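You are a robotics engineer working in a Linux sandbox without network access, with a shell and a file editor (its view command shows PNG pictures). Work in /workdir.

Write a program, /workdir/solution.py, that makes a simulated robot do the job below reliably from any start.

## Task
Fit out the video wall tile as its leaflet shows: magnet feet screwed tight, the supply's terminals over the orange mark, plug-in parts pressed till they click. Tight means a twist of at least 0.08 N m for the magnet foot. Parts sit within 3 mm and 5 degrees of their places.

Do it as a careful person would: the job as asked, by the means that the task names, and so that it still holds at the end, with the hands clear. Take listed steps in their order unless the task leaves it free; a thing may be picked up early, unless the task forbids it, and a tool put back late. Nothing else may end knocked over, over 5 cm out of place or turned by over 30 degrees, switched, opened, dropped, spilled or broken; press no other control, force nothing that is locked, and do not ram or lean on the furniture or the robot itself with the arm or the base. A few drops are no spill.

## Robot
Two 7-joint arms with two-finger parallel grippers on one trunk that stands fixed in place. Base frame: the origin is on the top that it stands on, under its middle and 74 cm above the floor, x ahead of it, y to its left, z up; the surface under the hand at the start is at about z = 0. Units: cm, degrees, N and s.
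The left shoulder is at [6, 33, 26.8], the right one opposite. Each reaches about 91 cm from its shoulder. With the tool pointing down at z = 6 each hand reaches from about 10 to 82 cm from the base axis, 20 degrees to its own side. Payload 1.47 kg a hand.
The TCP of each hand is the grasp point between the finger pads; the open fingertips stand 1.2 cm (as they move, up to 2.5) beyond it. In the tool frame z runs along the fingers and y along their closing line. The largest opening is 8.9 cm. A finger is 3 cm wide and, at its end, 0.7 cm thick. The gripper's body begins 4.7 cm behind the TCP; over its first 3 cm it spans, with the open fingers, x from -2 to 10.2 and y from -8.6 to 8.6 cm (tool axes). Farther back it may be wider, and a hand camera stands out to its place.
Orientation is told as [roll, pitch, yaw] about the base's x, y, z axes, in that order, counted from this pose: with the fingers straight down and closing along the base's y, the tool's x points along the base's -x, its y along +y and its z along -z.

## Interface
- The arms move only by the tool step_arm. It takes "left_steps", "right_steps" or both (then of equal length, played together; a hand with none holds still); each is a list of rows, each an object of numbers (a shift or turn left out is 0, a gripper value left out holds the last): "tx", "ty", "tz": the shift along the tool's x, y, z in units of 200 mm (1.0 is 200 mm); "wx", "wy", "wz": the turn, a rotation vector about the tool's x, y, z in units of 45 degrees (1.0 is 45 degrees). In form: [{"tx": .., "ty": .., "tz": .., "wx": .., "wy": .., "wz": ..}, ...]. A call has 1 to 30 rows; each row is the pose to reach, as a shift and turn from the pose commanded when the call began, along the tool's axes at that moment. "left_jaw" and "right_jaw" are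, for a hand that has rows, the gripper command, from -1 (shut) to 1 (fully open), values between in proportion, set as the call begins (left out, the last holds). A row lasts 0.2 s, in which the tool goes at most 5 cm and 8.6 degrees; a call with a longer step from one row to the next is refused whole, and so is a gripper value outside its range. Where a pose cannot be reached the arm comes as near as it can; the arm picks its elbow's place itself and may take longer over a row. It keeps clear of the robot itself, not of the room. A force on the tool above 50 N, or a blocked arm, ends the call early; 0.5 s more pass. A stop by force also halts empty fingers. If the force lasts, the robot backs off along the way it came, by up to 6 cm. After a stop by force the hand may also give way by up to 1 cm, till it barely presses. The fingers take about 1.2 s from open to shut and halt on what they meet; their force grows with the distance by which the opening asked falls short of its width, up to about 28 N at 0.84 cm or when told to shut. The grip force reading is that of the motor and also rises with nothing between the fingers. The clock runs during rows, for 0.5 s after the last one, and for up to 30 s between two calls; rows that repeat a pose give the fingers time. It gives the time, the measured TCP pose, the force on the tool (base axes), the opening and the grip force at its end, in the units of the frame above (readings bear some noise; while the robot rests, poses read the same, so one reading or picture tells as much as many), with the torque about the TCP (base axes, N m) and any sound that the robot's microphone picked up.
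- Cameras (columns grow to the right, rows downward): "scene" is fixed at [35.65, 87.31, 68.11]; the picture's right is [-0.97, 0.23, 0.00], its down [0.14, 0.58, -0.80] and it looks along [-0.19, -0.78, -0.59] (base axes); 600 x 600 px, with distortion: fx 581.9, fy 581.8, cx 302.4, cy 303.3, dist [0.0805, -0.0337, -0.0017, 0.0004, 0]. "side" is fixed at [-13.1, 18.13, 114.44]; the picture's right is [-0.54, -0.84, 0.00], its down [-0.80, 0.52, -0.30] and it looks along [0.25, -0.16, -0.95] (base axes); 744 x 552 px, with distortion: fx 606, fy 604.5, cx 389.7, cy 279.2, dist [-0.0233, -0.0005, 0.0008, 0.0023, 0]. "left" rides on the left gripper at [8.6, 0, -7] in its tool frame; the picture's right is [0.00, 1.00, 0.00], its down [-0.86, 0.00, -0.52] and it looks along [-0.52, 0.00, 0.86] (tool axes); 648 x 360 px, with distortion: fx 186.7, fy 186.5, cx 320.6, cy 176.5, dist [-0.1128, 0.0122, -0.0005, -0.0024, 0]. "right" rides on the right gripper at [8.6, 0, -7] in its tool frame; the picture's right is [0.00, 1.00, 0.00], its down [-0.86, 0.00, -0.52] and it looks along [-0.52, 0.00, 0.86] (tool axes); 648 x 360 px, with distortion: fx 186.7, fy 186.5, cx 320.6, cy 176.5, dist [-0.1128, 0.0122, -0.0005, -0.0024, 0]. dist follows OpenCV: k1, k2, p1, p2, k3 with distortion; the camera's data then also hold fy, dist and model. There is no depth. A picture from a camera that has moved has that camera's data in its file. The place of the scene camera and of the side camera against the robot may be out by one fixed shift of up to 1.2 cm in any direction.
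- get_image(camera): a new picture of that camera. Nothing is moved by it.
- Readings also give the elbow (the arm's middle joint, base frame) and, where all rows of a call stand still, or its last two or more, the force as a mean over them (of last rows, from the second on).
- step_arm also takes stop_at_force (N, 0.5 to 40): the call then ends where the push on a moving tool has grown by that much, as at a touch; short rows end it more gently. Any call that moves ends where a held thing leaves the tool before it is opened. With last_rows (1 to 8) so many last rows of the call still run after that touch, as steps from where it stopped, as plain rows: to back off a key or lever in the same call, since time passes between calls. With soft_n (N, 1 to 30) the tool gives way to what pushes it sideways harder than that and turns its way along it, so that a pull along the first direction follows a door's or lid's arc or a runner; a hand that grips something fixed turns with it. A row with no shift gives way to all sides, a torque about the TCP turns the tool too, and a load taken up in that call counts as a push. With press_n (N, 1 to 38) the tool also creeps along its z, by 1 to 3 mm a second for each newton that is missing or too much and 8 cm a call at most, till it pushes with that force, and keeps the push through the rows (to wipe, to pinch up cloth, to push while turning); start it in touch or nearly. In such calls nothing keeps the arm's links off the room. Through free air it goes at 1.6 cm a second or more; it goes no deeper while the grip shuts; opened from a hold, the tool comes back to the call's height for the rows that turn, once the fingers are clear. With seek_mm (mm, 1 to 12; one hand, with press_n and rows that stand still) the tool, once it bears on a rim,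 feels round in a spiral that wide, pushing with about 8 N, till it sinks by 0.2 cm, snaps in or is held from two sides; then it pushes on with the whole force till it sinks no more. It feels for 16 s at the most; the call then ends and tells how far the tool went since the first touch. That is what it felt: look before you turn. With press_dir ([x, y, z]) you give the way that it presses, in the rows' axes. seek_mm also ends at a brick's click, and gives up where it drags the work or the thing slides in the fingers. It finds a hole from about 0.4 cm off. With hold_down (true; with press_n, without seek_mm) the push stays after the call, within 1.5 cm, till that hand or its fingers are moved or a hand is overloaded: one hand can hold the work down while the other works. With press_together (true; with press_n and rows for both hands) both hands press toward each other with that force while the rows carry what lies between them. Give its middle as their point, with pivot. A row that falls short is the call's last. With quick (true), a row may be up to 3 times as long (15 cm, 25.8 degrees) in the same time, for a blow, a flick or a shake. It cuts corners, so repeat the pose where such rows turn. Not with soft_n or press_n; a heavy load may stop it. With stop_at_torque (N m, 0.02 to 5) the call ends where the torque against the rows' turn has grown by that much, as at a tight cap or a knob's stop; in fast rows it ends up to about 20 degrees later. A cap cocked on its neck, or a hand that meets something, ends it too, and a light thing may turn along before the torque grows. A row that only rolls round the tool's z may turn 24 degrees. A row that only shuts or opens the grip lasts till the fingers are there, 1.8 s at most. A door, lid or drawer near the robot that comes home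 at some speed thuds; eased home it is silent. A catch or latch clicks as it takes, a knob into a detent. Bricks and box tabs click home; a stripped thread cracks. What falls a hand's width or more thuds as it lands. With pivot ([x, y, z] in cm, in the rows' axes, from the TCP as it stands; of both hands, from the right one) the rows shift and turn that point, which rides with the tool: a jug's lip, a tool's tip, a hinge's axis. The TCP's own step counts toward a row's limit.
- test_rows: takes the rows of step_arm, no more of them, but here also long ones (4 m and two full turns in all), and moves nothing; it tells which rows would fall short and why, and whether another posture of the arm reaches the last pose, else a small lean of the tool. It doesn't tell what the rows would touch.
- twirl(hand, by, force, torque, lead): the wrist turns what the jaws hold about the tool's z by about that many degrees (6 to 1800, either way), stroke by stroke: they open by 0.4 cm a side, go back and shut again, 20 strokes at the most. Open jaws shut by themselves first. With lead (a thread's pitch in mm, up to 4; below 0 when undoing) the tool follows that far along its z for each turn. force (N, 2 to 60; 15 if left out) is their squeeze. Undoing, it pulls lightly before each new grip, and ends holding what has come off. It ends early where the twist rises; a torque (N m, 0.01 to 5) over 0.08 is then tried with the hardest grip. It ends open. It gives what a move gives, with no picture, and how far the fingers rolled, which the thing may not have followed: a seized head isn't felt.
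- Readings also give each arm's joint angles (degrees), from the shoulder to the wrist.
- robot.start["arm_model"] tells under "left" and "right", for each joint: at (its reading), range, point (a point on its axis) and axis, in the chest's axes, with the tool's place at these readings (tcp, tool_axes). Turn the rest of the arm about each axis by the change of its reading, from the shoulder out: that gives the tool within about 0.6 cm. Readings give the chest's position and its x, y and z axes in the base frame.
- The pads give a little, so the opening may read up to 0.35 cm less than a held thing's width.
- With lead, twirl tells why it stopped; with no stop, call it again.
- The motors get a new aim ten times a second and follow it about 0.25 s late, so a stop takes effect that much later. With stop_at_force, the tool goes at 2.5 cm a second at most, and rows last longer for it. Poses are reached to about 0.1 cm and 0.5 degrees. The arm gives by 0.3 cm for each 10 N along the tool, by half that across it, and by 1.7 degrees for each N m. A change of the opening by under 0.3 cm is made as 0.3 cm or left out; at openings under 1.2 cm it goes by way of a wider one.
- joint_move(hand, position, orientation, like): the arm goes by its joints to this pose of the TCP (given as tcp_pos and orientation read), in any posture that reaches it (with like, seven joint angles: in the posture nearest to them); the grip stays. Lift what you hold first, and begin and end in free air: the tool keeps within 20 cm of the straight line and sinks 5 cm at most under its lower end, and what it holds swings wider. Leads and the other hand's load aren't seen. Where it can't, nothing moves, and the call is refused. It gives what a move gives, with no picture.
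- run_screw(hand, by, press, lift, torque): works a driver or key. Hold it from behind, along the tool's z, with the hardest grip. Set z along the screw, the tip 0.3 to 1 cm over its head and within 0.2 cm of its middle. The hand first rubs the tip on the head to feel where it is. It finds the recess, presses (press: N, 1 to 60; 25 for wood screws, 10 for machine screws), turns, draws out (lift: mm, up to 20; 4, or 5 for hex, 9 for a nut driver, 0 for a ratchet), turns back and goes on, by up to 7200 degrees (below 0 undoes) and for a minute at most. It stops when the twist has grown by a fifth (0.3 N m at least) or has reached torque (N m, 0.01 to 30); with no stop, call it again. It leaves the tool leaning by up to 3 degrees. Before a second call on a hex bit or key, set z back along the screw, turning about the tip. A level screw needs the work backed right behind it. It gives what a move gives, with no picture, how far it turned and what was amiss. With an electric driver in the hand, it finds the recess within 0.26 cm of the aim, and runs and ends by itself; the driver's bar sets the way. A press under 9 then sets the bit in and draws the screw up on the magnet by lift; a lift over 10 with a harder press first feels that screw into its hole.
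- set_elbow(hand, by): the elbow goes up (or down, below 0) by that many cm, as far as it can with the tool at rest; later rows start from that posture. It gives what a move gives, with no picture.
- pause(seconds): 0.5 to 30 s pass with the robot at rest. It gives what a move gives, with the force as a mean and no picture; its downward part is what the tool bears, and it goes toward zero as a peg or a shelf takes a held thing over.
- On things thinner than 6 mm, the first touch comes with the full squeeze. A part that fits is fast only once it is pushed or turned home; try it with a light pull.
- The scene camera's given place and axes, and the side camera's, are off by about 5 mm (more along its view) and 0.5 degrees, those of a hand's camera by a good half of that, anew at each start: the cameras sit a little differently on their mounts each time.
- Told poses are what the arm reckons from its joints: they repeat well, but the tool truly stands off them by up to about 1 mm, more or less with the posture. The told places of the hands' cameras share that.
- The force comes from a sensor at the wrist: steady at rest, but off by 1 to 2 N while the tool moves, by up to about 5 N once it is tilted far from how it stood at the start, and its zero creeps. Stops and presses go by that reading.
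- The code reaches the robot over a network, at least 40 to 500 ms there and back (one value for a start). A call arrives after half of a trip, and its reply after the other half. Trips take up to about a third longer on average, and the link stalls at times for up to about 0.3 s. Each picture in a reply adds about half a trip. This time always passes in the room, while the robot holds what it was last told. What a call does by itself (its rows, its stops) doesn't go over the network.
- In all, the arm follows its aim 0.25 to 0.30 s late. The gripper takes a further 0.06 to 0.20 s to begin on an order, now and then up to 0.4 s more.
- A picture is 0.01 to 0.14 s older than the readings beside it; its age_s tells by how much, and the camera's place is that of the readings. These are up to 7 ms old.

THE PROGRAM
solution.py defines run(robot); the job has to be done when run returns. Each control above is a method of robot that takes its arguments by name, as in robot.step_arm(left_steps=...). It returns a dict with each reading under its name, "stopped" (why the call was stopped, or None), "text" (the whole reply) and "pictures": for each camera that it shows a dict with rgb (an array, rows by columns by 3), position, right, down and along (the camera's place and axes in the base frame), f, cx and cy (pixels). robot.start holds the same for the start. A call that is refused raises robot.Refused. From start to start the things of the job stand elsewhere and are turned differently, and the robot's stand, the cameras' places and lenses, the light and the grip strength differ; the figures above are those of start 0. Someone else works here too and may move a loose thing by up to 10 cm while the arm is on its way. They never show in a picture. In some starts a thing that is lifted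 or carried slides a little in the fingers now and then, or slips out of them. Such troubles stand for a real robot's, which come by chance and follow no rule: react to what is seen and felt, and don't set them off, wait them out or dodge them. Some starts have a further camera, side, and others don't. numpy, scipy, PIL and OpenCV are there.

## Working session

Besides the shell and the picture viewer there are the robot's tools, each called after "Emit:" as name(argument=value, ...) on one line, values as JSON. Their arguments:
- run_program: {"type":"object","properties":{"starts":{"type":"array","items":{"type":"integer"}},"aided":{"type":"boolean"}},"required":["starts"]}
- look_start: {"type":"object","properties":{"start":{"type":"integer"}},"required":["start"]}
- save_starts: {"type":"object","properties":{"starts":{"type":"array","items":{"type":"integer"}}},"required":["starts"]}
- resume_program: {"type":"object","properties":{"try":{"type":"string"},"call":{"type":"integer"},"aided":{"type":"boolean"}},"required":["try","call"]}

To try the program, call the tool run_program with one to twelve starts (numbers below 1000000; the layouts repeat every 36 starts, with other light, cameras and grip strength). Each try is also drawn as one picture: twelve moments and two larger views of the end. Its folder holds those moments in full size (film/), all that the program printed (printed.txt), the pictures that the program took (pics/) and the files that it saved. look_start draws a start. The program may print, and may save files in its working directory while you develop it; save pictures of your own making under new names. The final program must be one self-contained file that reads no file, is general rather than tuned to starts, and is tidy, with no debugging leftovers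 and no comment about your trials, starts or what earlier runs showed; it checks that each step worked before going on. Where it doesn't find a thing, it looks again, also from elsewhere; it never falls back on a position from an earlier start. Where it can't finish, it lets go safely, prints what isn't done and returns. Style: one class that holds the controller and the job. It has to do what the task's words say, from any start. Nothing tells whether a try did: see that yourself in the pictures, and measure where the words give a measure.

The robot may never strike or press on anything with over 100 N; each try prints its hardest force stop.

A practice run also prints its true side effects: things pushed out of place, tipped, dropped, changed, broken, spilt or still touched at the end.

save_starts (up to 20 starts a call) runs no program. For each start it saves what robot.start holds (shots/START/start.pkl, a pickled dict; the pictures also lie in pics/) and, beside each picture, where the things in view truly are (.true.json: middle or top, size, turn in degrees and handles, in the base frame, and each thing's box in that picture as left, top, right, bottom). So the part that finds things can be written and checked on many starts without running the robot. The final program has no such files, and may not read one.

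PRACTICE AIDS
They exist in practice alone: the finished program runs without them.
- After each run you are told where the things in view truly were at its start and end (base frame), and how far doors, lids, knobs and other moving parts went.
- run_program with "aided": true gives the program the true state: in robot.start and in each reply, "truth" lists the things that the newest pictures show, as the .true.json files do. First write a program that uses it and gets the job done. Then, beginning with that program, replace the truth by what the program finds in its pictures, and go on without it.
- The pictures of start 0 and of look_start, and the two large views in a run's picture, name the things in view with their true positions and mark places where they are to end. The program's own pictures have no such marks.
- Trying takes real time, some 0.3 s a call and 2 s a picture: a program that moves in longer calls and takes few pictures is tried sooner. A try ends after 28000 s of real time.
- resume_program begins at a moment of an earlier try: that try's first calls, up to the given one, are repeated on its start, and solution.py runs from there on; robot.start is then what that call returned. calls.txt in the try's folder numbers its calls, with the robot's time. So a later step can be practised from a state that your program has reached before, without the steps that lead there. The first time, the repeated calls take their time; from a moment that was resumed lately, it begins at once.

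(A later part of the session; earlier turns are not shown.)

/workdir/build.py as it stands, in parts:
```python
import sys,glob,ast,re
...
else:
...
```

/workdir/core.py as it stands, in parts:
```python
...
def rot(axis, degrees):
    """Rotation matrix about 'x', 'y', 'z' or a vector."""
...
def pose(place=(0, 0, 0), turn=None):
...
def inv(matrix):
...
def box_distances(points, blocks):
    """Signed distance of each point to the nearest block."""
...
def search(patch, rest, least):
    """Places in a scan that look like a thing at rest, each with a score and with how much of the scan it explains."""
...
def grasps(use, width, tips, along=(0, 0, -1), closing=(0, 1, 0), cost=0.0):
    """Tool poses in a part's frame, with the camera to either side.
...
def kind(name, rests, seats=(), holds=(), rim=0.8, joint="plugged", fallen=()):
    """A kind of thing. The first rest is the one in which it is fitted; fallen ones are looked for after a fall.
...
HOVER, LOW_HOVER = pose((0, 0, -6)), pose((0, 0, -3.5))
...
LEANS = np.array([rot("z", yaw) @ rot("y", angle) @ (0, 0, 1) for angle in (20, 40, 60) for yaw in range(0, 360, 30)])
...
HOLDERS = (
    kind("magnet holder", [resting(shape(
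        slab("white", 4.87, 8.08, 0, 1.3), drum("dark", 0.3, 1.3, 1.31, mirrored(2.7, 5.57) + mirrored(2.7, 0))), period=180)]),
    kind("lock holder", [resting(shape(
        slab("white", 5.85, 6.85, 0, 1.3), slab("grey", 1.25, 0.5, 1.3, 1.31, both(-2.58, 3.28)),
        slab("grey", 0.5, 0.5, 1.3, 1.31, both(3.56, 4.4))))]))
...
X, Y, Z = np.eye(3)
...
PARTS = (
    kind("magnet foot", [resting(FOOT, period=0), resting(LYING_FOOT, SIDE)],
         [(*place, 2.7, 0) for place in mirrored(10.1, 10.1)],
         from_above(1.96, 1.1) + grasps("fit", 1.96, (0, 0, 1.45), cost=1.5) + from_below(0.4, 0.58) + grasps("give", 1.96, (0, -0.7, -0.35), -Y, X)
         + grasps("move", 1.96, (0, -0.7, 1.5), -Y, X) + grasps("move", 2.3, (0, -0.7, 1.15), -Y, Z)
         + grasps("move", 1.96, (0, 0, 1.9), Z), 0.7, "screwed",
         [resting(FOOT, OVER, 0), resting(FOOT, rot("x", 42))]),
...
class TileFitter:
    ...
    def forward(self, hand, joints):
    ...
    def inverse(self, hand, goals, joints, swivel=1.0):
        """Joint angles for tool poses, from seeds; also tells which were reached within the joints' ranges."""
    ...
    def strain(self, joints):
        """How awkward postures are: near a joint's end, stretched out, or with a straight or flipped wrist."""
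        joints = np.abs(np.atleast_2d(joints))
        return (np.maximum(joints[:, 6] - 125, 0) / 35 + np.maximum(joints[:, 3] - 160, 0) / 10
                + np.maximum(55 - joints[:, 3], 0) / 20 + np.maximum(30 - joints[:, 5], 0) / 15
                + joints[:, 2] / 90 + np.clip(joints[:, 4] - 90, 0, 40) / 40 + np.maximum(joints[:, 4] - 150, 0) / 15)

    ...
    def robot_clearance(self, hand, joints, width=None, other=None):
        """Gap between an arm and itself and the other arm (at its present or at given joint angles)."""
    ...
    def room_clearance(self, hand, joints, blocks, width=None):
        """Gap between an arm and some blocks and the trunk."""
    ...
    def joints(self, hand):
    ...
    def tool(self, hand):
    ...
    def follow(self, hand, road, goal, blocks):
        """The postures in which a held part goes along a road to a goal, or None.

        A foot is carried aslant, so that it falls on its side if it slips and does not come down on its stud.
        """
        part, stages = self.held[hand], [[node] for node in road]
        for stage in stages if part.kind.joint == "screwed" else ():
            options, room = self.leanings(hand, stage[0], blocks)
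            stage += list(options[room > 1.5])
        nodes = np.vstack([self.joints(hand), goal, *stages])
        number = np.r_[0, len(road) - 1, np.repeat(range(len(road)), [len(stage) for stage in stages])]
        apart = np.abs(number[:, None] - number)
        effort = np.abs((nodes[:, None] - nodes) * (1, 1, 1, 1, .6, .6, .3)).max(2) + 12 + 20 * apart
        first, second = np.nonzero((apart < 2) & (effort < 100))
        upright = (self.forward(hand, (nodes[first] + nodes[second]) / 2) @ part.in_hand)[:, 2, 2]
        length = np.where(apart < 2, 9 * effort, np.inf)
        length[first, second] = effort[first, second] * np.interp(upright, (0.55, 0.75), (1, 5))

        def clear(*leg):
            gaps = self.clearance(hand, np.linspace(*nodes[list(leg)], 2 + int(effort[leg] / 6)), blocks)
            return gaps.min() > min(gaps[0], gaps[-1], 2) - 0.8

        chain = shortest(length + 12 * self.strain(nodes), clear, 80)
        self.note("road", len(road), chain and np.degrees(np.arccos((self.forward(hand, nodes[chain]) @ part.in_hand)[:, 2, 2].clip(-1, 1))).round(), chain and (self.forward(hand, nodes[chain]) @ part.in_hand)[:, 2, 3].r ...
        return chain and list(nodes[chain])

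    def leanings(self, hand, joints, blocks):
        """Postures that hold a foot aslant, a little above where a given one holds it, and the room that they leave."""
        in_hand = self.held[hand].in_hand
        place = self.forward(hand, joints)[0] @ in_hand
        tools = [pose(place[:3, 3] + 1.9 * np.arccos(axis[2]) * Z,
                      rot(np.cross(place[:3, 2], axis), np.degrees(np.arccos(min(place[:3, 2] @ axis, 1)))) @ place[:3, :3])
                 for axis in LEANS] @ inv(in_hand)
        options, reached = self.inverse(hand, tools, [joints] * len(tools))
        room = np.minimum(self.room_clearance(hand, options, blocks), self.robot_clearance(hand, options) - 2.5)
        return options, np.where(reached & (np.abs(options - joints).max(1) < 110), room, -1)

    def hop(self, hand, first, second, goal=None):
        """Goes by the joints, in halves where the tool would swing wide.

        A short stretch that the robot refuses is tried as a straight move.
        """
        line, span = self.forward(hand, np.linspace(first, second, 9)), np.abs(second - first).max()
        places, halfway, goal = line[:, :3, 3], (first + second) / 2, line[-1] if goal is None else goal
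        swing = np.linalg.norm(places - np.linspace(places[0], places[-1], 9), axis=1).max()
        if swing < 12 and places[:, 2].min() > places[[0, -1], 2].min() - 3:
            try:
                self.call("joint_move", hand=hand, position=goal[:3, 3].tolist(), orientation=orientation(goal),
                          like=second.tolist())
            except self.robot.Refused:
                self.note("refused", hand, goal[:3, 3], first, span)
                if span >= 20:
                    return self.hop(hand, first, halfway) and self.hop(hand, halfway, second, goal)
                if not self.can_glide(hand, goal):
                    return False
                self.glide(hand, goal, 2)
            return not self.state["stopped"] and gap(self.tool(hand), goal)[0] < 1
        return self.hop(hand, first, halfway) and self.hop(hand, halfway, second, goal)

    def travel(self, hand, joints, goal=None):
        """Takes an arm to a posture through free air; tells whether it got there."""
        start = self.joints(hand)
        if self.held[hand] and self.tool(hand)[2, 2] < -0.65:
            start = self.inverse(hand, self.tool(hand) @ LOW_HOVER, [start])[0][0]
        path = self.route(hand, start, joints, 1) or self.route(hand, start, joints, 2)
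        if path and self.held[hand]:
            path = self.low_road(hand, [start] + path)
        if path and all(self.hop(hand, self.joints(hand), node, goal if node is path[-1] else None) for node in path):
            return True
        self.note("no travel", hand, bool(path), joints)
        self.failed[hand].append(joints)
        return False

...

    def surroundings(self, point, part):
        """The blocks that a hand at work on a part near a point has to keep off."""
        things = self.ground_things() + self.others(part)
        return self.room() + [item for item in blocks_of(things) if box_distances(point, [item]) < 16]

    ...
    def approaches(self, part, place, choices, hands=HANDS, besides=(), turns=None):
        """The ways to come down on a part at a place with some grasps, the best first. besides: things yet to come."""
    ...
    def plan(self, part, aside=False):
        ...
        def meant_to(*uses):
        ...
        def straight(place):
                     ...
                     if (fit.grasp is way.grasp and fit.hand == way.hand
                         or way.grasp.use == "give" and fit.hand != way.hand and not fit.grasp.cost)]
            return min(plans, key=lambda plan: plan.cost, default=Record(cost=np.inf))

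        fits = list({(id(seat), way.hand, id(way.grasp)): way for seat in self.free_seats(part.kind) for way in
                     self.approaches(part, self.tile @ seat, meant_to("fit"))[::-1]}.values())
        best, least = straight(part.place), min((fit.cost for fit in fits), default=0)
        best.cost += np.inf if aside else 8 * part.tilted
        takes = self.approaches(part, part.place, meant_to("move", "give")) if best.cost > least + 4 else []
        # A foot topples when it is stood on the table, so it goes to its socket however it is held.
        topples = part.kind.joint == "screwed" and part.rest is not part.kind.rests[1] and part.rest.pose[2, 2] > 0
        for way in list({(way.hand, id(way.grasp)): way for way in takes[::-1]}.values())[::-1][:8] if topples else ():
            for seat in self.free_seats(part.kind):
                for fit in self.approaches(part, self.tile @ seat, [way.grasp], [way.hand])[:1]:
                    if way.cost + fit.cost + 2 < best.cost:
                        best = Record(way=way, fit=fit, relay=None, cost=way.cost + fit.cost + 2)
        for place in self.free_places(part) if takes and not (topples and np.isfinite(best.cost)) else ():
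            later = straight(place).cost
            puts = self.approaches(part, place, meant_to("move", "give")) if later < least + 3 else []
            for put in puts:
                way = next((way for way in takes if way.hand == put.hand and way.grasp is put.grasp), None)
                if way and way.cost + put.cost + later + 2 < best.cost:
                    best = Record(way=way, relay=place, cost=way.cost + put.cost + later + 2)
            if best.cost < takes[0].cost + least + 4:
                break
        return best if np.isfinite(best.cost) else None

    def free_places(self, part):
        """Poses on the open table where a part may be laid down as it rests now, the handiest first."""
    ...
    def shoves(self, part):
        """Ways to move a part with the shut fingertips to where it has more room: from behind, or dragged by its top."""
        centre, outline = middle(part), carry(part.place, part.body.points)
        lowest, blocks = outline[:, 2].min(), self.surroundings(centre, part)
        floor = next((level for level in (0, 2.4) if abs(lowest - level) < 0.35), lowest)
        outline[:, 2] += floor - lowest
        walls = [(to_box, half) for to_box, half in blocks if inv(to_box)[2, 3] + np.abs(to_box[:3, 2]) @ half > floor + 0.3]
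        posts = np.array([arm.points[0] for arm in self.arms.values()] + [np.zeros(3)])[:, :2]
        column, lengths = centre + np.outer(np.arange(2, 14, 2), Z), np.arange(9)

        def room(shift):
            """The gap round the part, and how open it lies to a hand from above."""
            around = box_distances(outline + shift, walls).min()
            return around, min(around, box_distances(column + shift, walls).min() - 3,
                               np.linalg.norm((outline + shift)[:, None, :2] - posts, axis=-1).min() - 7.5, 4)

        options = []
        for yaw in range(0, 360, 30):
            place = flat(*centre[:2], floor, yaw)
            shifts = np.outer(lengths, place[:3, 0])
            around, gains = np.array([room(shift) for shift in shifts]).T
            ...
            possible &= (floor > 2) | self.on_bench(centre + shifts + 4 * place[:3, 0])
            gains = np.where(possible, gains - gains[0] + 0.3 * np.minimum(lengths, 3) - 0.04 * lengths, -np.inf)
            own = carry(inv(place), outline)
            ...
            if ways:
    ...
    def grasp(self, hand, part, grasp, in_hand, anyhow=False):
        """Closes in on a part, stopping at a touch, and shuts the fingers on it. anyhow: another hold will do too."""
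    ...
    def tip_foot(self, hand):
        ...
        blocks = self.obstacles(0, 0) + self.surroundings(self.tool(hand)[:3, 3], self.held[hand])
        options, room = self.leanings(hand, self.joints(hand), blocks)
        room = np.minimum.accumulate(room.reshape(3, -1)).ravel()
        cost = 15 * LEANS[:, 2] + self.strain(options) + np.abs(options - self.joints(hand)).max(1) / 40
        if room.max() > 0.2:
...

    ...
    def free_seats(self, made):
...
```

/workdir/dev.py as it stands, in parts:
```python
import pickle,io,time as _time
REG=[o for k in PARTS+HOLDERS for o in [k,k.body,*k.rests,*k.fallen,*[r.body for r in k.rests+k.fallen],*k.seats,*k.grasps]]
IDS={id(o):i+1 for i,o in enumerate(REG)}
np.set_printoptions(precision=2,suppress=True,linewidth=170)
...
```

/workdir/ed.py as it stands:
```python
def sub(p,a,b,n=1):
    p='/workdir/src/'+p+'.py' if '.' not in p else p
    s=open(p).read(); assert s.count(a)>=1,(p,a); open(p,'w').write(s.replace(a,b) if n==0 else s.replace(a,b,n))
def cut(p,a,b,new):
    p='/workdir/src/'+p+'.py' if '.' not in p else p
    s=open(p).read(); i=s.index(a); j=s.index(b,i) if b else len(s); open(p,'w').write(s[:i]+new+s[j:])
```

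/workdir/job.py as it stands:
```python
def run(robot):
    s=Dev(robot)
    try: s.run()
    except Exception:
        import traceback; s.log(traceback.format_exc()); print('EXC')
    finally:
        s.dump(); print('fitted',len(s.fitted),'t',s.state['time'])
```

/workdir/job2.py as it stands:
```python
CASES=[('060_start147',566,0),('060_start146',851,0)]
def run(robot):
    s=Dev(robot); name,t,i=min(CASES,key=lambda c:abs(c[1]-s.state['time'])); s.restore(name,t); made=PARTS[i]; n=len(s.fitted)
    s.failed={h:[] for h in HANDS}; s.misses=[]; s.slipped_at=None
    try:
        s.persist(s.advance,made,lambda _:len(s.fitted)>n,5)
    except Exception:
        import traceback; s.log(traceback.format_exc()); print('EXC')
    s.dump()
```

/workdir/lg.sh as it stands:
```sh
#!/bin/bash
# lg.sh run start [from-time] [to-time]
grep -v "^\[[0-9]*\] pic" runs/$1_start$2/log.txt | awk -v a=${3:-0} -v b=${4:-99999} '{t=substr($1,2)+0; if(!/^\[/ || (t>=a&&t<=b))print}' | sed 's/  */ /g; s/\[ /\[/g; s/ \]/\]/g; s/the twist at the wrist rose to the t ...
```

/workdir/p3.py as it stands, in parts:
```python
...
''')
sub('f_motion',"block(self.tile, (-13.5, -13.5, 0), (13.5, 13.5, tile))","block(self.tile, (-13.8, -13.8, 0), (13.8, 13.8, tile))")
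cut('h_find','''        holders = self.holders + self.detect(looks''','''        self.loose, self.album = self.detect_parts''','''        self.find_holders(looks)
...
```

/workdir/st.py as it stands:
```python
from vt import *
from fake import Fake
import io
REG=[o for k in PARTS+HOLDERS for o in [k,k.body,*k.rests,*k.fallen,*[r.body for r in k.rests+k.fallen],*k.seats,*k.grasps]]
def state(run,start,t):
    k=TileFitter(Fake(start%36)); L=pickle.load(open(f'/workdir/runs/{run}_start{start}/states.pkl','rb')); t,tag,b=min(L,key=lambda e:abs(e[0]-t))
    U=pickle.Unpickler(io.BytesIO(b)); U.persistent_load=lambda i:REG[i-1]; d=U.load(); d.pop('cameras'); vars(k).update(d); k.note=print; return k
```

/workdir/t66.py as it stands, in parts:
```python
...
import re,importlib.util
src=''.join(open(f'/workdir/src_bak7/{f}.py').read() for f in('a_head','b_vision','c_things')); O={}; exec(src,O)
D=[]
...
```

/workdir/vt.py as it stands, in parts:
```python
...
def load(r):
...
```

View /workdir/v/a.png

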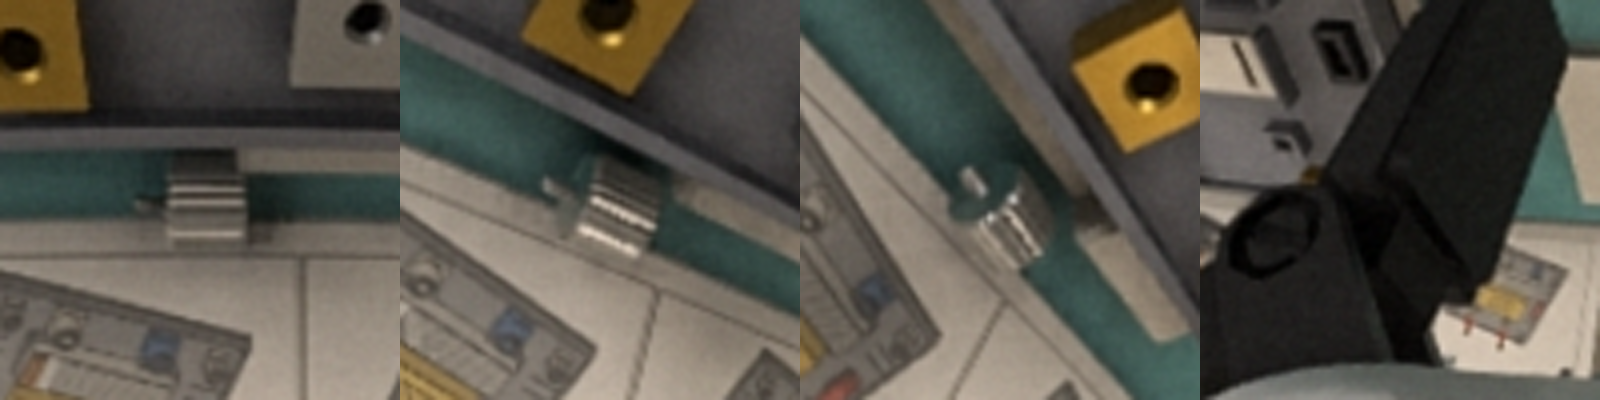

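```bash
cd /workdir && cat > e6.py <<'E'
from ed import *
sub('i_plan','''    def surroundings(self, point, part):''','''    def surroundings(self, point, part, within=16):''')
sub('i_plan','''box_distances(point, [item]) < 16]''','''box_distances(point, [item]) < within]''')
sub('i_plan','''outline[:, 2].min(), self.surroundings(centre, part)''','''outline[:, 2].min(), self.surroundings(centre, part, 30)''')
sub('i_plan','''        column, lengths = centre + np.outer(np.arange(2, 14, 2), Z), np.arange(9)
''','''        column, lengths = centre + np.outer(np.arange(2, 14, 2), Z), np.r_[0:8, 8:26:2]
        ring = [(*centre[:2], floor + 0.6) + rot("z", yaw) @ X * (part.body.radius + 1.5) for yaw in range(0, 360, 20)]
''')
sub('i_plan','''            """The gap round the part, and how open it lies to a hand from above."""
            around = box_distances(outline + shift, walls).min()
            return around, min(around, box_distances(column + shift, walls).min() - 3,
                               np.linalg.norm((outline + shift)[:, None, :2] - posts, axis=-1).min() - 7.5, 4)
''','''            """The gap round the part, and how open it lies to a hand from above and from the sides."""
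            around = box_distances(outline + shift, walls).min()
            above = min(around, box_distances(column + shift, walls).min() - 3,
                        np.linalg.norm((outline + shift)[:, None, :2] - posts, axis=-1).min() - 7.5, 4)
            return around, above + 5 * np.mean(box_distances(ring + shift, walls) > 0.3)
''')
sub('i_plan','- 0.04 * lengths','- 0.03 * lengths')
sub('c_things','''         + grasps("move", 1.96, (0, 0, 1.9), Z), 0.7''','''         + grasps("move", 1.6, [(0, 0.28, 1.5), (0, 0.52, 1.5)], -Y, Z, 1) + grasps("move", 1.96, (0, 0, 1.9), Z), 0.7''')
sub('f_motion','''+ np.maximum(55 - joints[:, 3], 0) / 20 + np.maximum(30 - joints[:, 5], 0) / 15
''','''+ np.interp(joints[:, 3], (25, 42, 55), (5, 0.65, 0)) + np.maximum(30 - joints[:, 5], 0) / 15
''')
# carrying
cut('f_motion','''    def leanings(''','''    def hop(''','''    def leanings(self, hand, joints, axes_up, rise):
        """Postures that turn the axis of a held foot along some directions, and raise it by rise for each radian."""
        in_hand = self.held[hand].in_hand
        place = self.forward(hand, joints)[0] @ in_hand
        leans = np.arccos(np.clip([place[2, 2], *axes_up[:, 2]], -1, 1))
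        turns = [rot(np.cross(place[:3, 2], axis), np.degrees(np.arccos(min(place[:3, 2] @ axis, 1)))) for axis in axes_up]
        tools = [pose(place[:3, 3] + rise * (lean - leans[0]) * Z, turn @ place[:3, :3]) for lean, turn in zip(leans[1:], turns)]
        options, reached = self.inverse(hand, tools @ inv(in_hand), [joints] * len(tools))
        return options, reached & (np.abs(options - joints).max(1) < 110)

    def elbow_room(self, hand, joints, blocks):
        """The clearance of some postures, counting a wider berth round the robot."""
        return np.minimum(self.room_clearance(hand, joints, blocks), self.robot_clearance(hand, joints) - 2.5)

''')
sub('f_motion','''            options, room = self.leanings(hand, stage[0], blocks)
            stage += list(options[room > 1.5])
''','''            options, reached = self.leanings(hand, stage[0], LEANS, 0.9)
            stage += list(options[reached & (self.elbow_room(hand, options, blocks) > 1.5)])
''')
sub('j_hand','''        options, room = self.leanings(hand, self.joints(hand), blocks)
        room = np.minimum.accumulate(room.reshape(3, -1)).ravel()
''','''        options, reached = self.leanings(hand, self.joints(hand), LEANS, 1.9)
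        room = np.minimum.accumulate((reached * self.elbow_room(hand, options, blocks)).reshape(3, -1)).ravel()
''')
sub('f_motion','''        start = self.joints(hand)
        if self.held[hand] and self.tool(hand)[2, 2] < -0.65:
            start = self.inverse(hand, self.tool(hand) @ LOW_HOVER, [start])[0][0]
        path''','''        start, part = self.joints(hand), self.held[hand]
        if part and part.kind.joint == "screwed" and part.in_hand[2, 2] < -0.9:
            # The way is planned for the foot upright; it is leant over along that way afterwards.
            upright, reached = self.leanings(hand, start, Z[None], 0)
            start = upright[0] if reached[0] and self.elbow_room(hand, upright, self.room())[0] > 0 else start
        if part and self.forward(hand, start)[0, 2, 2] < -0.65:
            start = self.inverse(hand, self.forward(hand, start) @ LOW_HOVER, [start])[0][0]
        path''')
sub('f_motion','if path and self.held[hand]:','if path and part:')
E
python3 e6.py; python3 build.py job.py; export OMP_NUM_THREADS=1 OPENBLAS_NUM_THREADS=1; time python3 t76.py "[(n,0) for n in (0,1,3,5,9,13)]" 2>&1 | cut -c1-400;  python3 t18.py "[(n,0) for n in (0,1,3,5,9,13)]" feet 2>&1 | cut -c1-300
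```

```text
0 magnet foot: r1 y11 a90: move1.6 8 4s | r1 y5 a88: move1.6 7 4s | r2 y7 a166: give0.4 4 0s | r2 y9 a136: shove [0. 8.] drag -1 2s | r3 y-3 a105: shove [ -0. -24.] drag -15 2s | r3 y-12 a51: shove [ -0. -18.] push -21 2s
1 magnet foot: r1 y-12 a134: shove [ -0. -18.] push -25 2s | r1 y-7 a138: shove [ -0. -20.] drag -24 2s | r2 y8 a16: shove [ 0. 10.] push -4 2s | r2 y4 a47: give0.4 2 2s | r3 y1 a96: shove [ -0. -24.] drag -9 3s | r3 y13 a13: shove [ 0. 24.] drag -10 3s
3 magnet foot: r1 y2 a176: shove [ -0. -22.] push -3 2s | r1 y4 a79: move1.6 9 35s | r2 y-12 a160: shove [-0. -8.] drag -5 2s | r2 y6 a109: give0.4 10 2s | r3 y-9 a88: shove [ -0. -14.] push -8 2s | r3 y-3 a57: shove [-0. -3.] push 3 3s
5 magnet foot: r1 y-15 a61: move1.6 8 28s | r1 y-2 a150: shove [ -0. -24.] push -14 2s | r2 y3 a175: give0.4 3 0s | r2 y5 a161: give0.4 4 0s | r3 y5 a103: shove [ 0. 12.] push -2 1s | r3 y1 a87: shove [ -0. -24.] push -3 2s
9 magnet foot: r1 y0 a115: move1.6 16 10s | r1 y0 a96: move1.6 9 3s | r2 y2 a168: shove [ -0. -18.] push 0 2s | r2 y-0 a36: give0.4 11 2s | r3 y8 a43: shove [0. 8.] push -5 2s | r3 y4 a175: shove [ 0. 12.] drag 1 2s
13 magnet foot: r1 y3 a109: move1.6 9 36s | r1 y13 a70: move1.6 15 29s | r2 y4 a148: give0.4 11 1s | r2 y-2 a91: give0.4 12 2s | r3 y-2 a77: shove [ -0. -22.] drag -7 2s | r3 y-1 a19: shove [-0. -3.] push 4 2s
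0/0 8s picks 4/15 hops 50 z [ 3.3  5.3  7.   9.8 10.8 12.3] T60 x4; 
 R 60/13 60/12 60/12 60/11 60/11 60/10 60/10 40/9 0/9 | 12 13 12 11 11 10 9 9 5; 
 R 60/5 60/4 60/5 60/6 40/6 0/9 | 4 4 3 4 5 5 5; 
 R 60/4 60/5 60/6 60/6 0/9 | 3 3 4 5 5; 
 R 60/7 60/7 60/7 60/6 60/6 60/6 0/9 | 4 7 7 7 5 5 5
1/0 6s picks 4/15 hops 67 z [2.7 5.1 5.2 6.7 9.8 9.8] T60 x4; 
 R 60/5 60/6 40/5 0/9 | 3 5 5 5; 
 R 60/6 60/6 0/9 | 5 5 5; 
 R 40/9 20/3 40/4 60/6 60/6 60/6 60/6 60/6 40/6 0/9 | 9 9 3 4 5 5 5 5 5 5; 
 R 60/4 60/4 60/4 40/3 60/6 60/7 40/7 20/5 20/5 1/9 0/9 | 3 3 3 3 3 5 6 6 5 5 9 9
3/0 8s picks 4/15 hops 46 z [3.1 5.  5.4 6.3 9.8 9.8] T60 x3; 
 R 60/4 60/4 60/4 60/6 60/6 60/6 0/9 | 3 3 3 3 5 5 5; 
 R 40/4 60/6 20/5 0/9 | 3 3 5 5 5; T40; 
 R 20/7 1/6 1/5 1/5 0/8 | 6 6 6 5 5 5; 
 R 40/6 40/6 40/6 20/5 0/9 | 5 5 5 5 5 5
5/0 8s picks 4/15 hops 46 z [3.1 4.6 5.2 5.4 9.7 9.8] T60 x4; 
 R 60/4 60/4 60/6 60/6 60/6 0/9 | 3 3 3 5 5 5; 
 R 60/4 60/4 60/4 40/5 20/5 0/9 | 3 3 3 3 5 5 5; 
 R 40/4 20/5 20/5 20/5 0/9 | 4 4 5 5 5 5; 
 R 60/6 60/6 60/6 60/6 40/6 0/9 | 5 5 5 5 5 5 5
9/0 16s picks 4/15 hops 71 z [ 3.1  5.1  7.   9.  13.4 15.8] T60 x3; 
 R 60/10 60/10 60/9 60/8 60/7 60/6 0/7 | 10 10 9 8 8 6 5; 
 R 60/7 40/7 20/5 0/5 0/8 | 6 6 6 5 5 5; 
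 R 85/4 77/4 68/4 60/9 | 4 4 4 4 4; 
 R 60/8 52/8 60/10 60/9 60/9 60/8 60/6 40/6 0/9 | 5 8 8 9 9 9 8 5 5; magnet foot fit 6.1; 
 R 60/4 60/4 40/3 60/13 60/14 60/14 60/14 60/14 20/6 20/5 60/5 60/5 60/5 60/6 40/6 0/9 | 3 3 3 3 13 14 14 14 14 7 5 5 5 5 5 5
13/0 6s picks 4/15 hops 54 z [ 2.8  5.1  5.5  9.8 17.2 18.9] T60 x4; 
 R 60/6 60/6 60/6 40/6 0/9 | 5 6 5 5 5; 
 R 60/7 60/7 60/6 40/6 0/9 | 6 6 6 5 5 5; 
 R 60/6 60/6 60/6 60/6 60/6 60/6 0/9 | 5 5 5 5 5 5 5; magnet foot fit 5.7; 
 R 20/3 40/3 60/3 60/3 60/3 60/3 60/18 60/19 60/19 60/19 60/17 60/17 60/6 40/5 20/5 0/9 | 3 3 3 3 17 19 19 19 17 17 5 5 5 5
real	2m13.705s
user	3m6.824s
sys	0m12.228s
```

```bash
cd /workdir && cat > e6.py <<'E'
from ed import *
sub('f_motion','''axes_up, rise):
        """Postures that turn the axis of a held foot along some directions, and raise it by rise for each radian."""''','''directions):
        """Postures that turn the axis of a held foot along some directions, the higher the more it leans."""''')
sub('f_motion','axes_up','directions',0)
sub('f_motion','rise * (lean','1.9 * (lean')
sub('f_motion','LEANS, 0.9)','LEANS)')
sub('f_motion','Z[None], 0)','Z[None])')
sub('j_hand','LEANS, 1.9)','LEANS)')
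sub('i_plan','''            gains = np.where(possible, gains - gains[0] + 0.3 * np.minimum(lengths, 3) - 0.03 * lengths, -np.inf)
''','''            gains = 4 * np.tanh((gains - gains[0]) / 4) + 0.3 * np.minimum(lengths, 3) - 0.02 * lengths
            gains[~possible] = -np.inf
''')
cut('i_plan','''        takes = self.approaches(part, part.place, meant_to("move", "give"))''','''        return best if''','''        takes = self.approaches(part, part.place, meant_to("move", "give")) if best.cost > least + 4 else []
        takes = sorted({(way.hand, id(way.grasp)): way for way in takes[::-1]}.values(), key=lambda way: way.cost)[:12]
        # A foot topples when it is stood on the table, so it goes to its socket however it is held.
        topples = part.kind.joint == "screwed" and part.rest is not part.kind.rests[1] and part.rest.pose[2, 2] > 0
        for way, seat in itertools.product(takes[:8] * bool(topples), self.free_seats(part.kind)):
            for fit in self.approaches(part, self.tile @ seat, [way.grasp], [way.hand])[:1]:
                if way.cost + fit.cost + 2 < best.cost:
                    best = Record(way=way, fit=fit, relay=None, cost=way.cost + fit.cost + 2)
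        for place in self.free_places(part) if takes and not (topples and np.isfinite(best.cost)) else ():
            later = straight(place).cost
            for put in self.approaches(part, place, [way.grasp for way in takes]) if later < least + 3 else []:
                way = next((way for way in takes if way.hand == put.hand and way.grasp is put.grasp), None)
                if way and way.cost + put.cost + later + 2 < best.cost:
                    best = Record(way=way, relay=place, cost=way.cost + put.cost + later + 2)
            if best.cost < takes[0].cost + takes[0].grasp.cost + least + 4:
                break
''')
E
python3 e6.py; python3 build.py job.py; export OMP_NUM_THREADS=1 OPENBLAS_NUM_THREADS=1; time python3 t76.py "[(n,0) for n in (0,1,3,5,9,13)]+[(n,k) for n in (2,4) for k in (6,7,8,9)]" 2>&1 | cut -c1-400;  python3 t18.py "[(n,0) for n in (0,1,3,5,9,13)]" feet 2>&1 | cut -d'|' -f1 | tr -d '\n' | cut -c1-3000
```

```text
0 magnet foot: r1 y11 a90: move1.6 8 1s | r1 y5 a88: move1.6 7 1s | r2 y7 a166: give0.4 4 0s | r2 y9 a136: shove [0. 8.] drag -0 1s | r3 y-3 a105: shove [ -0. -24.] drag -7 1s | r3 y-12 a51: shove [ -0. -16.] push -9 1s
1 magnet foot: r1 y-12 a134: shove [ -0. -18.] push -10 2s | r1 y-7 a138: shove [ -0. -20.] drag -6 2s | r2 y8 a16: shove [ 0. 10.] push -4 2s | r2 y4 a47: give0.4 2 1s | r3 y1 a96: shove [ -0. -24.] drag -6 3s | r3 y13 a13: shove [ 0. 24.] drag -5 4s
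3 magnet foot: r1 y2 a176: shove [ -0. -22.] push -3 1s | r1 y4 a79: move1.6 10 1s | r2 y-12 a160: shove [-0. -8.] drag -3 2s | r2 y6 a109: give0.4 10 1s | r3 y-9 a88: shove [ -0. -14.] push -6 2s | r3 y-3 a57: shove [-0. -3.] push 3 2s
5 magnet foot: r1 y-15 a61: move1.6 8 0s | r1 y-2 a150: shove [ -0. -24.] push -8 2s | r2 y3 a175: give0.4 3 0s | r2 y5 a161: give0.4 4 0s | r3 y5 a103: shove [ 0. 12.] push -2 1s | r3 y1 a87: shove [ -0. -24.] push -3 2s
9 magnet foot: r1 y0 a115: move1.6 17 1s | r1 y0 a96: move1.6 9 1s | r2 y2 a168: shove [ -0. -18.] push -0 2s | r2 y-0 a36: give0.4 11 1s | r3 y8 a43: shove [0. 8.] push -4 2s | r3 y4 a175: shove [ 0. 12.] drag 1 1s
13 magnet foot: r1 y3 a109: move1.6 9 1s | r1 y13 a70: move1.6 15 0s | r2 y4 a148: give0.4 11 1s | r2 y-2 a91: give0.4 12 1s | r3 y-2 a77: shove [ -0. -22.] drag -3 2s | r3 y-1 a19: shove [-0. -3.] push 4 2s
2 power outlet: r0 y3 a0: move2.6 6 3s | r0 y-14 a0: move2.6 6 4s | r1 y2 a85: shove [ -0. -22.] push -2 2s | r1 y-3 a90: shove [ -0. -24.] push -9 2s
2 side lock: r0 y11 a0: shove [ 0. 24.] push -4 1s | r0 y13 a0: shove [ 0. 24.] push -3 1s | r1 y-10 a3: shove [ -0. -18.] drag -6 1s | r1 y-12 a2: shove [ -0. -16.] push -9 1s | r2 y-4 a178: shove [ -0. -24.] drag -7 2s | r2 y-14 a152: shove [ -0. -14.] drag -7 1s
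2 locating pin: r0 y-6 a0: move1.24 12 1s | r0 y-12 a0: move1.24 13 1s | r1 y3 a62: shove [ -0. -24.] drag 3 2s | r1 y10 a80: shove [0. 5.] drag 1 2s
2 carrying handle: r0 y-13 a0: move1.4 5 0s | r0 y12 a0: fit1.4 11 0s | r2 y8 a179: shove [ 0. 24.] push -4 2s | r2 y-4 a2: shove [ -0. -24.] push -6 3s
4 power outlet: 
4 side lock: r0 y-12 a0: shove [ -0. -18.] drag -6 4s | r0 y-8 a0: shove [ -0. -22.] drag -6 2s | r2 y-7 a2: shove [ -0. -24.] drag -6 2s | r2 y-10 a0: shove [ -0. -20.] drag -5 1s
4 locating pin: r0 y8 a0: shove [ 0. 16.] drag -2 1s | r0 y13 a0: shove [ 0. 24.] drag -5 2s | r1 y-8 a82: shove [0. 2.] drag 12 1s | r1 y-9 a103: NOTHING 1s
4 carrying handle: r0 y-12 a0: shove [ -0. -20.] drag -9 3s | r0 y-11 a0: move1.4 13 0s | r2 y-6 a179: shove [ -0. -24.] drag -8 2s | r2 y-3 a0: shove [ -0. -22.] drag -5 2s
0/0 9s picks 4/15 hops 49 z [ 4.6  6.3  7.9 10.  11.3 12.3] T60 x4;  R 60/13 60/13 60/12 60/12 60/11 60/11 60/11 40/6 0/9  R 60/6 60/5 60/6 60/7 60/7 40/6 0/9  R 60/5 60/7 60/7 0/9  R 60/8 60/8 60/8 60/7 60/7 60/7 0/9 1/0 5s picks 4/15 hops 60 z [ 6.2  6.5  6.8  8.6  9.8 11.7] T60 x4;  R 60/7 60/7 60/7 40/6 0/9  R 60/7 60/7 0/9  R 60/9 60/8 20/7 20/7 40/8 60/7 60/7 60/7 60/7 40/6 0/9  R 60/12 0/9 3/0 7s picks 4/15 hops 47 z [4.1 5.2 6.2 6.3 9.7 9.8] T60 x3;  R 60/5 60/5 60/5 60/6 60/7 60/7 0/9  R 40/5 60/6 60/7 40/6 0/9  R 20/7 1/6 1/5 1/5 0/8  R 40/6 40/6 40/6 20/6 0/9 5/0 5s picks 4/15 hops 49 z [4.2 5.6 6.2 6.5 9.7 9.8] T60 x4;  R 60/5 60/5 60/7 60/7 60/7 0/9  R 60/5 60/5 60/5 60/6 60/7 40/6 0/9  R 40/5 40/6 60/7 60/7 60/7 40/6 0/9  R 60/7 60/7 60/7 40/6 20/6 0/9 9/0 17s picks 4/15 hops 73 z [ 3.2  5.7  7.8 10.7 14.3 16. ] T60 x3;  R 60/6 60/6 60/6 60/6 60/6 60/7 60/11 60/13 60/13 60/14 60/14 60/4 60/6 40/6 0/8  R 20/6 0/8  R 85/4 77/4 68/4 60/9  R 60/8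 52/8 60/10 60/10 60/10 60/9 60/7 40/6 0/9  R 60/5 40/4 60/4 60/15 60/16 60/16 60/16 60/16 60/15 60/12 60/6 60/7 60/7 60/7 0/9 13/0 5s picks 4/15 hops 50 z [ 3.1  6.3  6.5  9.8 20.2 22.3] T60 x4;  R 60/6 60/11 60/11 60/9 60/7 40/6 0/9  R 60/8 60/8 60/7 40/6 0/9  R 60/7 60/7 60/7 60/7 60/7 60/7 0/9  R 40/3 40/20 60/20 60/22 60/23 60/23 60/7 36/6 19/5 0/9 
real	1m34.161s
user	2m51.464s
sys	0m1.695s
```

```bash
cd /workdir && python3 - <<'E'
from ed import *
sub('f_motion','(0.55, 0.75), (1, 5))','(0.55, 0.75, 1), (1, 4, 5))')
import re
s=open('job2.py').read(); s=re.sub(r'CASES=.*',"CASES=[('066_start9',1329,0),('066_start13',879,0),('066_start1',499,0)]",s,1).replace('len(s.fitted)>n,5','len(s.fitted)>n,12'); open('job2.py','w').write(s)
E
cat > cn.py <<'E'
import sys,pickle,re
run,s,t=sys.argv[1:4]
L=pickle.load(open(f'runs/{run}_start{s}/states.pkl','rb')); t0,tag,_=min(L,key=lambda e:abs(e[0]-float(t)))
C=open(f'runs/{run}_start{s}/calls.txt').read().splitlines()
rows=[(l,float(m.group(1))) for l in C for m in [re.search(r'(\d+\.?\d*) s\b',l)] if m]
i=min(range(len(rows)),key=lambda i:(abs(rows[i][1]-t0),-i)); print(t0,tag); [print('  ',r[0][:110]) for r in rows[i-1:i+2]]
E
head -3 runs/066_start9/calls.txt; python3 cn.py 066 9 1329; python3 cn.py 066 13 879; python3 cn.py 066 1 499; python3 build.py job2.py
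```

```text
1 0.1 s get_image
2 0.2 s get_image
3 2.9 s joint_move
1328.8 advance
   746 1328.8 s pause
   747 1328.8 s get_image
   748 1332.5 s joint_move
879.0 advance
   481 877.4 s step_arm
   482 879.0 s step_arm
   483 880.3 s joint_move
498.9 advance
   265 497.8 s step_arm
   266 498.9 s pause
   267 499.1 s get_image<stdin>:4: DeprecationWarning: 'count' is passed as positional argument
```

Emit:
resume_program(try="066_start9", call=747, aided=true)

```text
start 9: the program ran to its end; ended at 1329 s after 2 calls; force stops 0; side effects: none; picture: runs/067_start9/film.png
truly, at the start (base frame, cm): power supply middle [6.1, -55.9, 1.5], turned 115.0 degrees; hub cover middle [39.7, -56.1, 1.5], turned -2.0 degrees; magnet foot middle [15.2, -40.3, 1.2], turned -130.0 degrees; magnet foot middle [12.0, -23.6, 1.2], turned 96.0 degrees; magnet foot middle [25.9, 2.1, 1.0], turned 3.0 degrees; magnet foot middle [32.3, 7.2, 1.2], turned 151.0 degrees; locating pin middle [27.4, -19.2, 0.7], turned 9.0 degrees; locating pin middle [11.5, -5.2, 0.7], turned 29.0 degrees; side lock middle [5.6, -16.3, 0.8], turned -141.0 degrees; side lock middle [22.3, 6.3, 0.8], turned -89.0 degrees; power inlet middle [39.7, -71.4, 1.4], turned 90.0 degrees; power outlet middle [57.1, -64.4, 1.4], turned -12.0 degrees; carrying handle middle [49.5, -9.4, 0.9], turned -63.0 degrees; hub board middle [18.0, -56.9, 0.9], turned -69.0 degrees; receiving card middle [23.1, -83.9, 0.8], turned 69.0 degrees; lock holder middle [38.5, -7.0, 0.7], turned -90.0 degrees
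truly, at the end (base frame, cm): power supply middle [6.1, -55.9, 1.5], turned 115.0 degrees; hub cover middle [39.7, -56.1, 1.5], turned -2.0 degrees; magnet foot middle [46.5, -39.8, 1.0], turned -90.0 degrees; magnet foot middle [41.5, -44.1, 4.2], turned 89.0 degrees; magnet foot middle [41.6, -23.9, 4.2], turned 39.0 degrees; magnet foot middle [21.4, -23.9, 4.2], turned 11.0 degrees; locating pin middle [27.4, -19.5, 0.7], turned -81.0 degrees; locating pin middle [11.5, -5.2, 0.7], turned 29.0 degrees; side lock middle [5.6, -16.3, 0.8], turned -141.0 degrees; side lock middle [22.3, 6.3, 0.8], turned -89.0 degrees; power inlet middle [39.7, -71.4, 1.4], turned 90.0 degrees; power outlet middle [57.1, -64.4, 1.4], turned -12.0 degrees; carrying handle middle [49.5, -9.4, 0.9], turned -63.0 degrees; hub board middle [18.0, -56.9, 0.9], turned -69.0 degrees; receiving card middle [23.1, -83.9, 0.8], turned 69.0 degrees; video wall tile middle [31.5, -34.0, 2.2], turned -90.0 degrees
EXC
```

Emit:
resume_program(try="066_start13", call=482, aided=true)

```text
start 13: the program ran to its end; ended at 879 s after 2 calls; force stops 0; side effects: none; picture: runs/068_start13/film.png
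truly, at the start (base frame, cm): power supply middle [30.5, -69.9, 1.5], turned 120.0 degrees; hub cover middle [17.9, -49.6, 1.5], turned 2.0 degrees; magnet foot middle [10.2, -17.0, 1.2], turned -37.0 degrees; magnet foot middle [18.6, -20.2, 1.2], turned -83.0 degrees; magnet foot middle [27.7, -13.2, 1.2], turned -149.0 degrees; magnet foot middle [54.3, -5.5, 1.2], turned -99.0 degrees; locating pin middle [20.7, -37.1, 0.6], turned 128.0 degrees; locating pin middle [9.2, -12.5, 0.7], turned -158.0 degrees; side lock middle [41.4, 10.5, 0.8], turned 88.0 degrees; side lock middle [13.6, 5.8, 0.8], turned -54.0 degrees; power inlet middle [32.5, -48.3, 1.4], turned 106.0 degrees; power outlet middle [40.5, -50.2, 1.4], turned -68.0 degrees; carrying handle middle [40.3, -12.6, 0.7], turned 176.0 degrees; hub board middle [49.4, -71.2, 0.9], turned -17.0 degrees; receiving card middle [52.0, -58.8, 0.8], turned 12.0 degrees; lock holder middle [43.5, -2.0, 0.7], turned -90.0 degrees
truly, at the end (base frame, cm): power supply middle [30.5, -69.9, 1.5], turned 120.0 degrees; hub cover middle [17.9, -49.6, 1.5], turned 2.0 degrees; magnet foot middle [46.5, -39.2, 4.2], turned -6.0 degrees; magnet foot middle [26.4, -18.9, 4.2], turned 58.0 degrees; magnet foot middle [46.6, -19.0, 4.2], turned -143.0 degrees; magnet foot middle [52.0, -23.1, 0.9], turned -69.0 degrees; locating pin middle [20.7, -37.1, 0.6], turned 128.0 degrees; locating pin middle [9.2, -12.5, 0.7], turned -158.0 degrees; side lock middle [41.4, 10.5, 0.8], turned 88.0 degrees; side lock middle [13.6, 5.8, 0.8], turned -54.0 degrees; power inlet middle [32.5, -48.3, 1.4], turned 106.0 degrees; power outlet middle [40.5, -50.2, 1.4], turned -68.0 degrees; carrying handle middle [40.3, -12.6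, 0.7], turned 176.0 degrees; hub board middle [49.4, -71.2, 0.9], turned -17.0 degrees; receiving card middle [52.0, -58.8, 0.8], turned 12.0 degrees; video wall tile middle [36.5, -29.0, 2.2], turned -90.0 degrees
EXC
```

Emit:
resume_program(try="066_start1", call=267, aided=true)

```text
start 1: the program ran to its end; ended at 495 s after 2 calls; force stops 0; side effects: none; picture: runs/069_start1/film.png
truly, at the start (base frame, cm): power supply middle [27.7, -46.0, 1.5], turned -37.0 degrees; hub cover middle [14.5, -61.7, 1.5], turned 131.0 degrees; magnet foot middle [7.3, -12.3, 1.2], turned -171.0 degrees; magnet foot middle [44.7, -7.3, 1.2], turned -31.0 degrees; magnet foot middle [0.0, -10.5, 1.2], turned -20.0 degrees; magnet foot middle [25.7, 16.9, 1.2], turned 65.0 degrees; locating pin middle [1.6, -22.2, 0.7], turned -111.0 degrees; locating pin middle [13.8, -26.7, 0.7], turned 45.0 degrees; side lock middle [33.1, 15.6, 0.8], turned -114.0 degrees; side lock middle [32.4, -6.8, 0.8], turned 11.0 degrees; power inlet middle [35.9, -55.3, 1.4], turned 96.0 degrees; power outlet middle [28.5, -55.3, 1.4], turned 115.0 degrees; carrying handle middle [57.4, 7.5, 0.7], turned 80.0 degrees; hub board middle [34.2, -66.2, 0.9], turned 123.0 degrees; receiving card middle [46.8, -64.9, 0.8], turned 31.0 degrees; lock holder middle [38.5, 3.0, 0.7], turned -90.0 degrees
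truly, at the end (base frame, cm): power supply middle [27.7, -46.0, 1.5], turned -37.0 degrees; hub cover middle [14.5, -61.7, 1.5], turned 131.0 degrees; magnet foot middle [7.3, -12.3, 1.2], turned -171.0 degrees; magnet foot middle [43.0, -6.3, 1.0], turned -4.0 degrees; magnet foot middle [0.0, -10.5, 1.2], turned -20.0 degrees; magnet foot middle [21.4, -13.9, 4.2], turned 114.0 degrees; locating pin middle [1.6, -22.2, 0.7], turned -111.0 degrees; locating pin middle [13.8, -26.7, 0.7], turned 45.0 degrees; side lock middle [33.1, 15.6, 0.8], turned -114.0 degrees; side lock middle [32.4, -6.8, 0.8], turned 11.0 degrees; power inlet middle [35.9, -55.3, 1.4], turned 96.0 degrees; power outlet middle [28.5, -55.3, 1.4], turned 115.0 degrees; carrying handle middle [57.4, 7.5, 0.7], turned 80.0 degrees; hub board middle [34.2, -66.2, 0.9], turned 123.0 degrees; receiving card middle [46.8, -64.9, 0.8], turned 31.0 degrees; video wall tile middle [31.5, -24.0, 2.2], turned -90.0 degrees
EXC
```

```bash
cd /workdir; for a in "067 9" "068 13" "069 1"; do echo == $a; ./lg.sh $a | cut -c1-140 | grep -vE "\-\- foot|TRUE|probe|in hand|road" | head -50; done
```

```text
== 067 9
[1329] restored 1328.8 advance
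[1329] Traceback (most recent call last):
 File "solution.py", line 2171, in run
 s.persist(s.advance,made,lambda _:len(s.fitted)>n,12)
 ~~~~~~~~~^^^^^^^^^^^^^^^^^^^^^^^^^^^^^^^^^^^^^^^^^^^^
 File "solution.py", line 2055, in persist
 self.recover()
 ~~~~~~~~~~~~^^
 File "solution.py", line 2045, in recover
 self.back_off(hand)
 ~~~~~~~~~~~~~^^^^^^
 File "solution.py", line 2028, in back_off
 self.sidestep(hand)
 ~~~~~~~~~~~~~^^^^^^
 File "solution.py", line 2036, in sidestep
 room = self.room_clearance(hand, joints, self.obstacles(0, 3.6) + blocks_of(self.holders + self.fitted + self.loose))
 ~~~~~~~~~^^^^^^^^^^^^^^^^^^^^^^^^^^^^^^^^^^^^^^^^^
 File "solution.py", line 448, in blocks_of
 return [block(thing.place, *box) for thing in things for box in thing.body.boxes]
 ^^^^^^^^^^^^^^^^
AttributeError: 'types.SimpleNamespace' object has no attribute 'boxes'

== 068 13
[879] restored 879.0 advance
[879] Traceback (most recent call last):
 File "solution.py", line 2171, in run
 s.persist(s.advance,made,lambda _:len(s.fitted)>n,12)
 ~~~~~~~~~^^^^^^^^^^^^^^^^^^^^^^^^^^^^^^^^^^^^^^^^^^^^
 File "solution.py", line 2055, in persist
 self.recover()
 ~~~~~~~~~~~~^^
 File "solution.py", line 2045, in recover
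 self.back_off(hand)
 ~~~~~~~~~~~~~^^^^^^
 File "solution.py", line 2028, in back_off
 self.sidestep(hand)
 ~~~~~~~~~~~~~^^^^^^
 File "solution.py", line 2036, in sidestep
 room = self.room_clearance(hand, joints, self.obstacles(0, 3.6) + blocks_of(self.holders + self.fitted + self.loose))
 ~~~~~~~~~^^^^^^^^^^^^^^^^^^^^^^^^^^^^^^^^^^^^^^^^^
 File "solution.py", line 448, in blocks_of
 return [block(thing.place, *box) for thing in things for box in thing.body.boxes]
 ^^^^^^^^^^^^^^^^
AttributeError: 'types.SimpleNamespace' object has no attribute 'boxes'

== 069 1
[494] restored 498.9 advance
[494] Traceback (most recent call last):
 File "solution.py", line 2171, in run
 s.persist(s.advance,made,lambda _:len(s.fitted)>n,12)
 ~~~~~~~~~^^^^^^^^^^^^^^^^^^^^^^^^^^^^^^^^^^^^^^^^^^^^
 File "solution.py", line 2055, in persist
 self.recover()
 ~~~~~~~~~~~~^^
 File "solution.py", line 2045, in recover
 self.back_off(hand)
 ~~~~~~~~~~~~~^^^^^^
 File "solution.py", line 2028, in back_off
 self.sidestep(hand)
 ~~~~~~~~~~~~~^^^^^^
 File "solution.py", line 2036, in sidestep
 room = self.room_clearance(hand, joints, self.obstacles(0, 3.6) + blocks_of(self.holders + self.fitted + self.loose))
 ~~~~~~~~~^^^^^^^^^^^^^^^^^^^^^^^^^^^^^^^^^^^^^^^^^
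 File "solution.py", line 448, in blocks_of
 return [block(thing.place, *box) for thing in things for box in thing.body.boxes]
 ^^^^^^^^^^^^^^^^
AttributeError: 'types.SimpleNamespace' object has no attribute 'boxes'
grep: warning: stray \ before -
grep: warning: stray \ before -
grep: warning: stray \ before -
```

```bash
cd /workdir && python3 - <<'E'
from ed import *
old="REG=[o for k in PARTS+HOLDERS for o in [k,k.body,*k.rests,*k.fallen,*[r.body for r in k.rests+k.fallen],*k.seats,*k.grasps]]"
new="REG=[o for k in PARTS+HOLDERS for o in [k,k.body,*k.rests,*k.fallen,*[r.body for r in k.rests+k.fallen],*k.seats,*(k.grasps if k is not PARTS[0] else [None]*(len(k.grasps)-4*15))]]"
sub('dev.py',old,new); sub('st.py',old,new); sub('dev.py','for i,o in enumerate(REG)}','for i,o in enumerate(REG) if o is not None}')
E
python3 build.py job2.py; python3 -c "
from st import *
k=state('066',9,1329); print([(t.kind.name,len(t.body.boxes)) for t in k.loose+k.holders])"
```

```text
[('magnet foot', 2), ('magnet foot', 2), ('carrying handle', 5), ('magnet foot', 2), ('magnet foot', 2), ('magnet foot', 2), ('magnet foot', 2), ('magnet foot', 2), ('magnet foot', 2), ('magnet foot', 2), ('magnet foot', 2), ('magnet foot', 2), ('magnet foot', 2), ('magnet foot', 2), ('magnet foot', 2), ('magnet foot', 2), ('magnet foot', 2), ('magnet foot', 2), ('locating pin', 3), ('side lock', 2), ('magnet foot', 2), ('magnet foot', 2), ('locating pin', 3), ('side lock', 2), ('magnet foot', 2), ('magnet foot', 2), ('magnet foot', 2), ('magnet foot', 2), ('magnet foot', 2), ('power outlet', 2), ('hub cover', 1), ('power supply', 2), ('hub board', 6), ('receiving card', 6), ('power inlet', 2), ('locating pin', 3), ('magnet foot', 2), ('magnet foot', 2), ('magnet foot', 2), ('magnet foot', 2), ('magnet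 foot', 2), ('magnet foot', 2), ('magnet foot', 2), ('magnet foot', 2), ('magnet foot', 2), ('magnet foot', 2), ('magnet foot', 2), ('magnet foot', 2), ('magnet foot', 2), ('magnet foot', 2), ('magnet foot', 2), ('magnet foot', 2), ('magnet foot', 2), ('magnet foot', 2), ('magnet foot', 2), ('magnet foot', 2), ('magnet foot', 2), ('magnet foot', 2), ('magnet foot', 2), ('magnet foot', 2), ('magnet foot', 2), ('magnet foot', 2), ('magnet foot', 2), ('magnet foot', 2), ('magnet foot', 2), ('magnet foot', 2), ('magnet foot', 2), ('magnet foot', 2), ('magnet holder', 1), ('lock holder', 1)]
```

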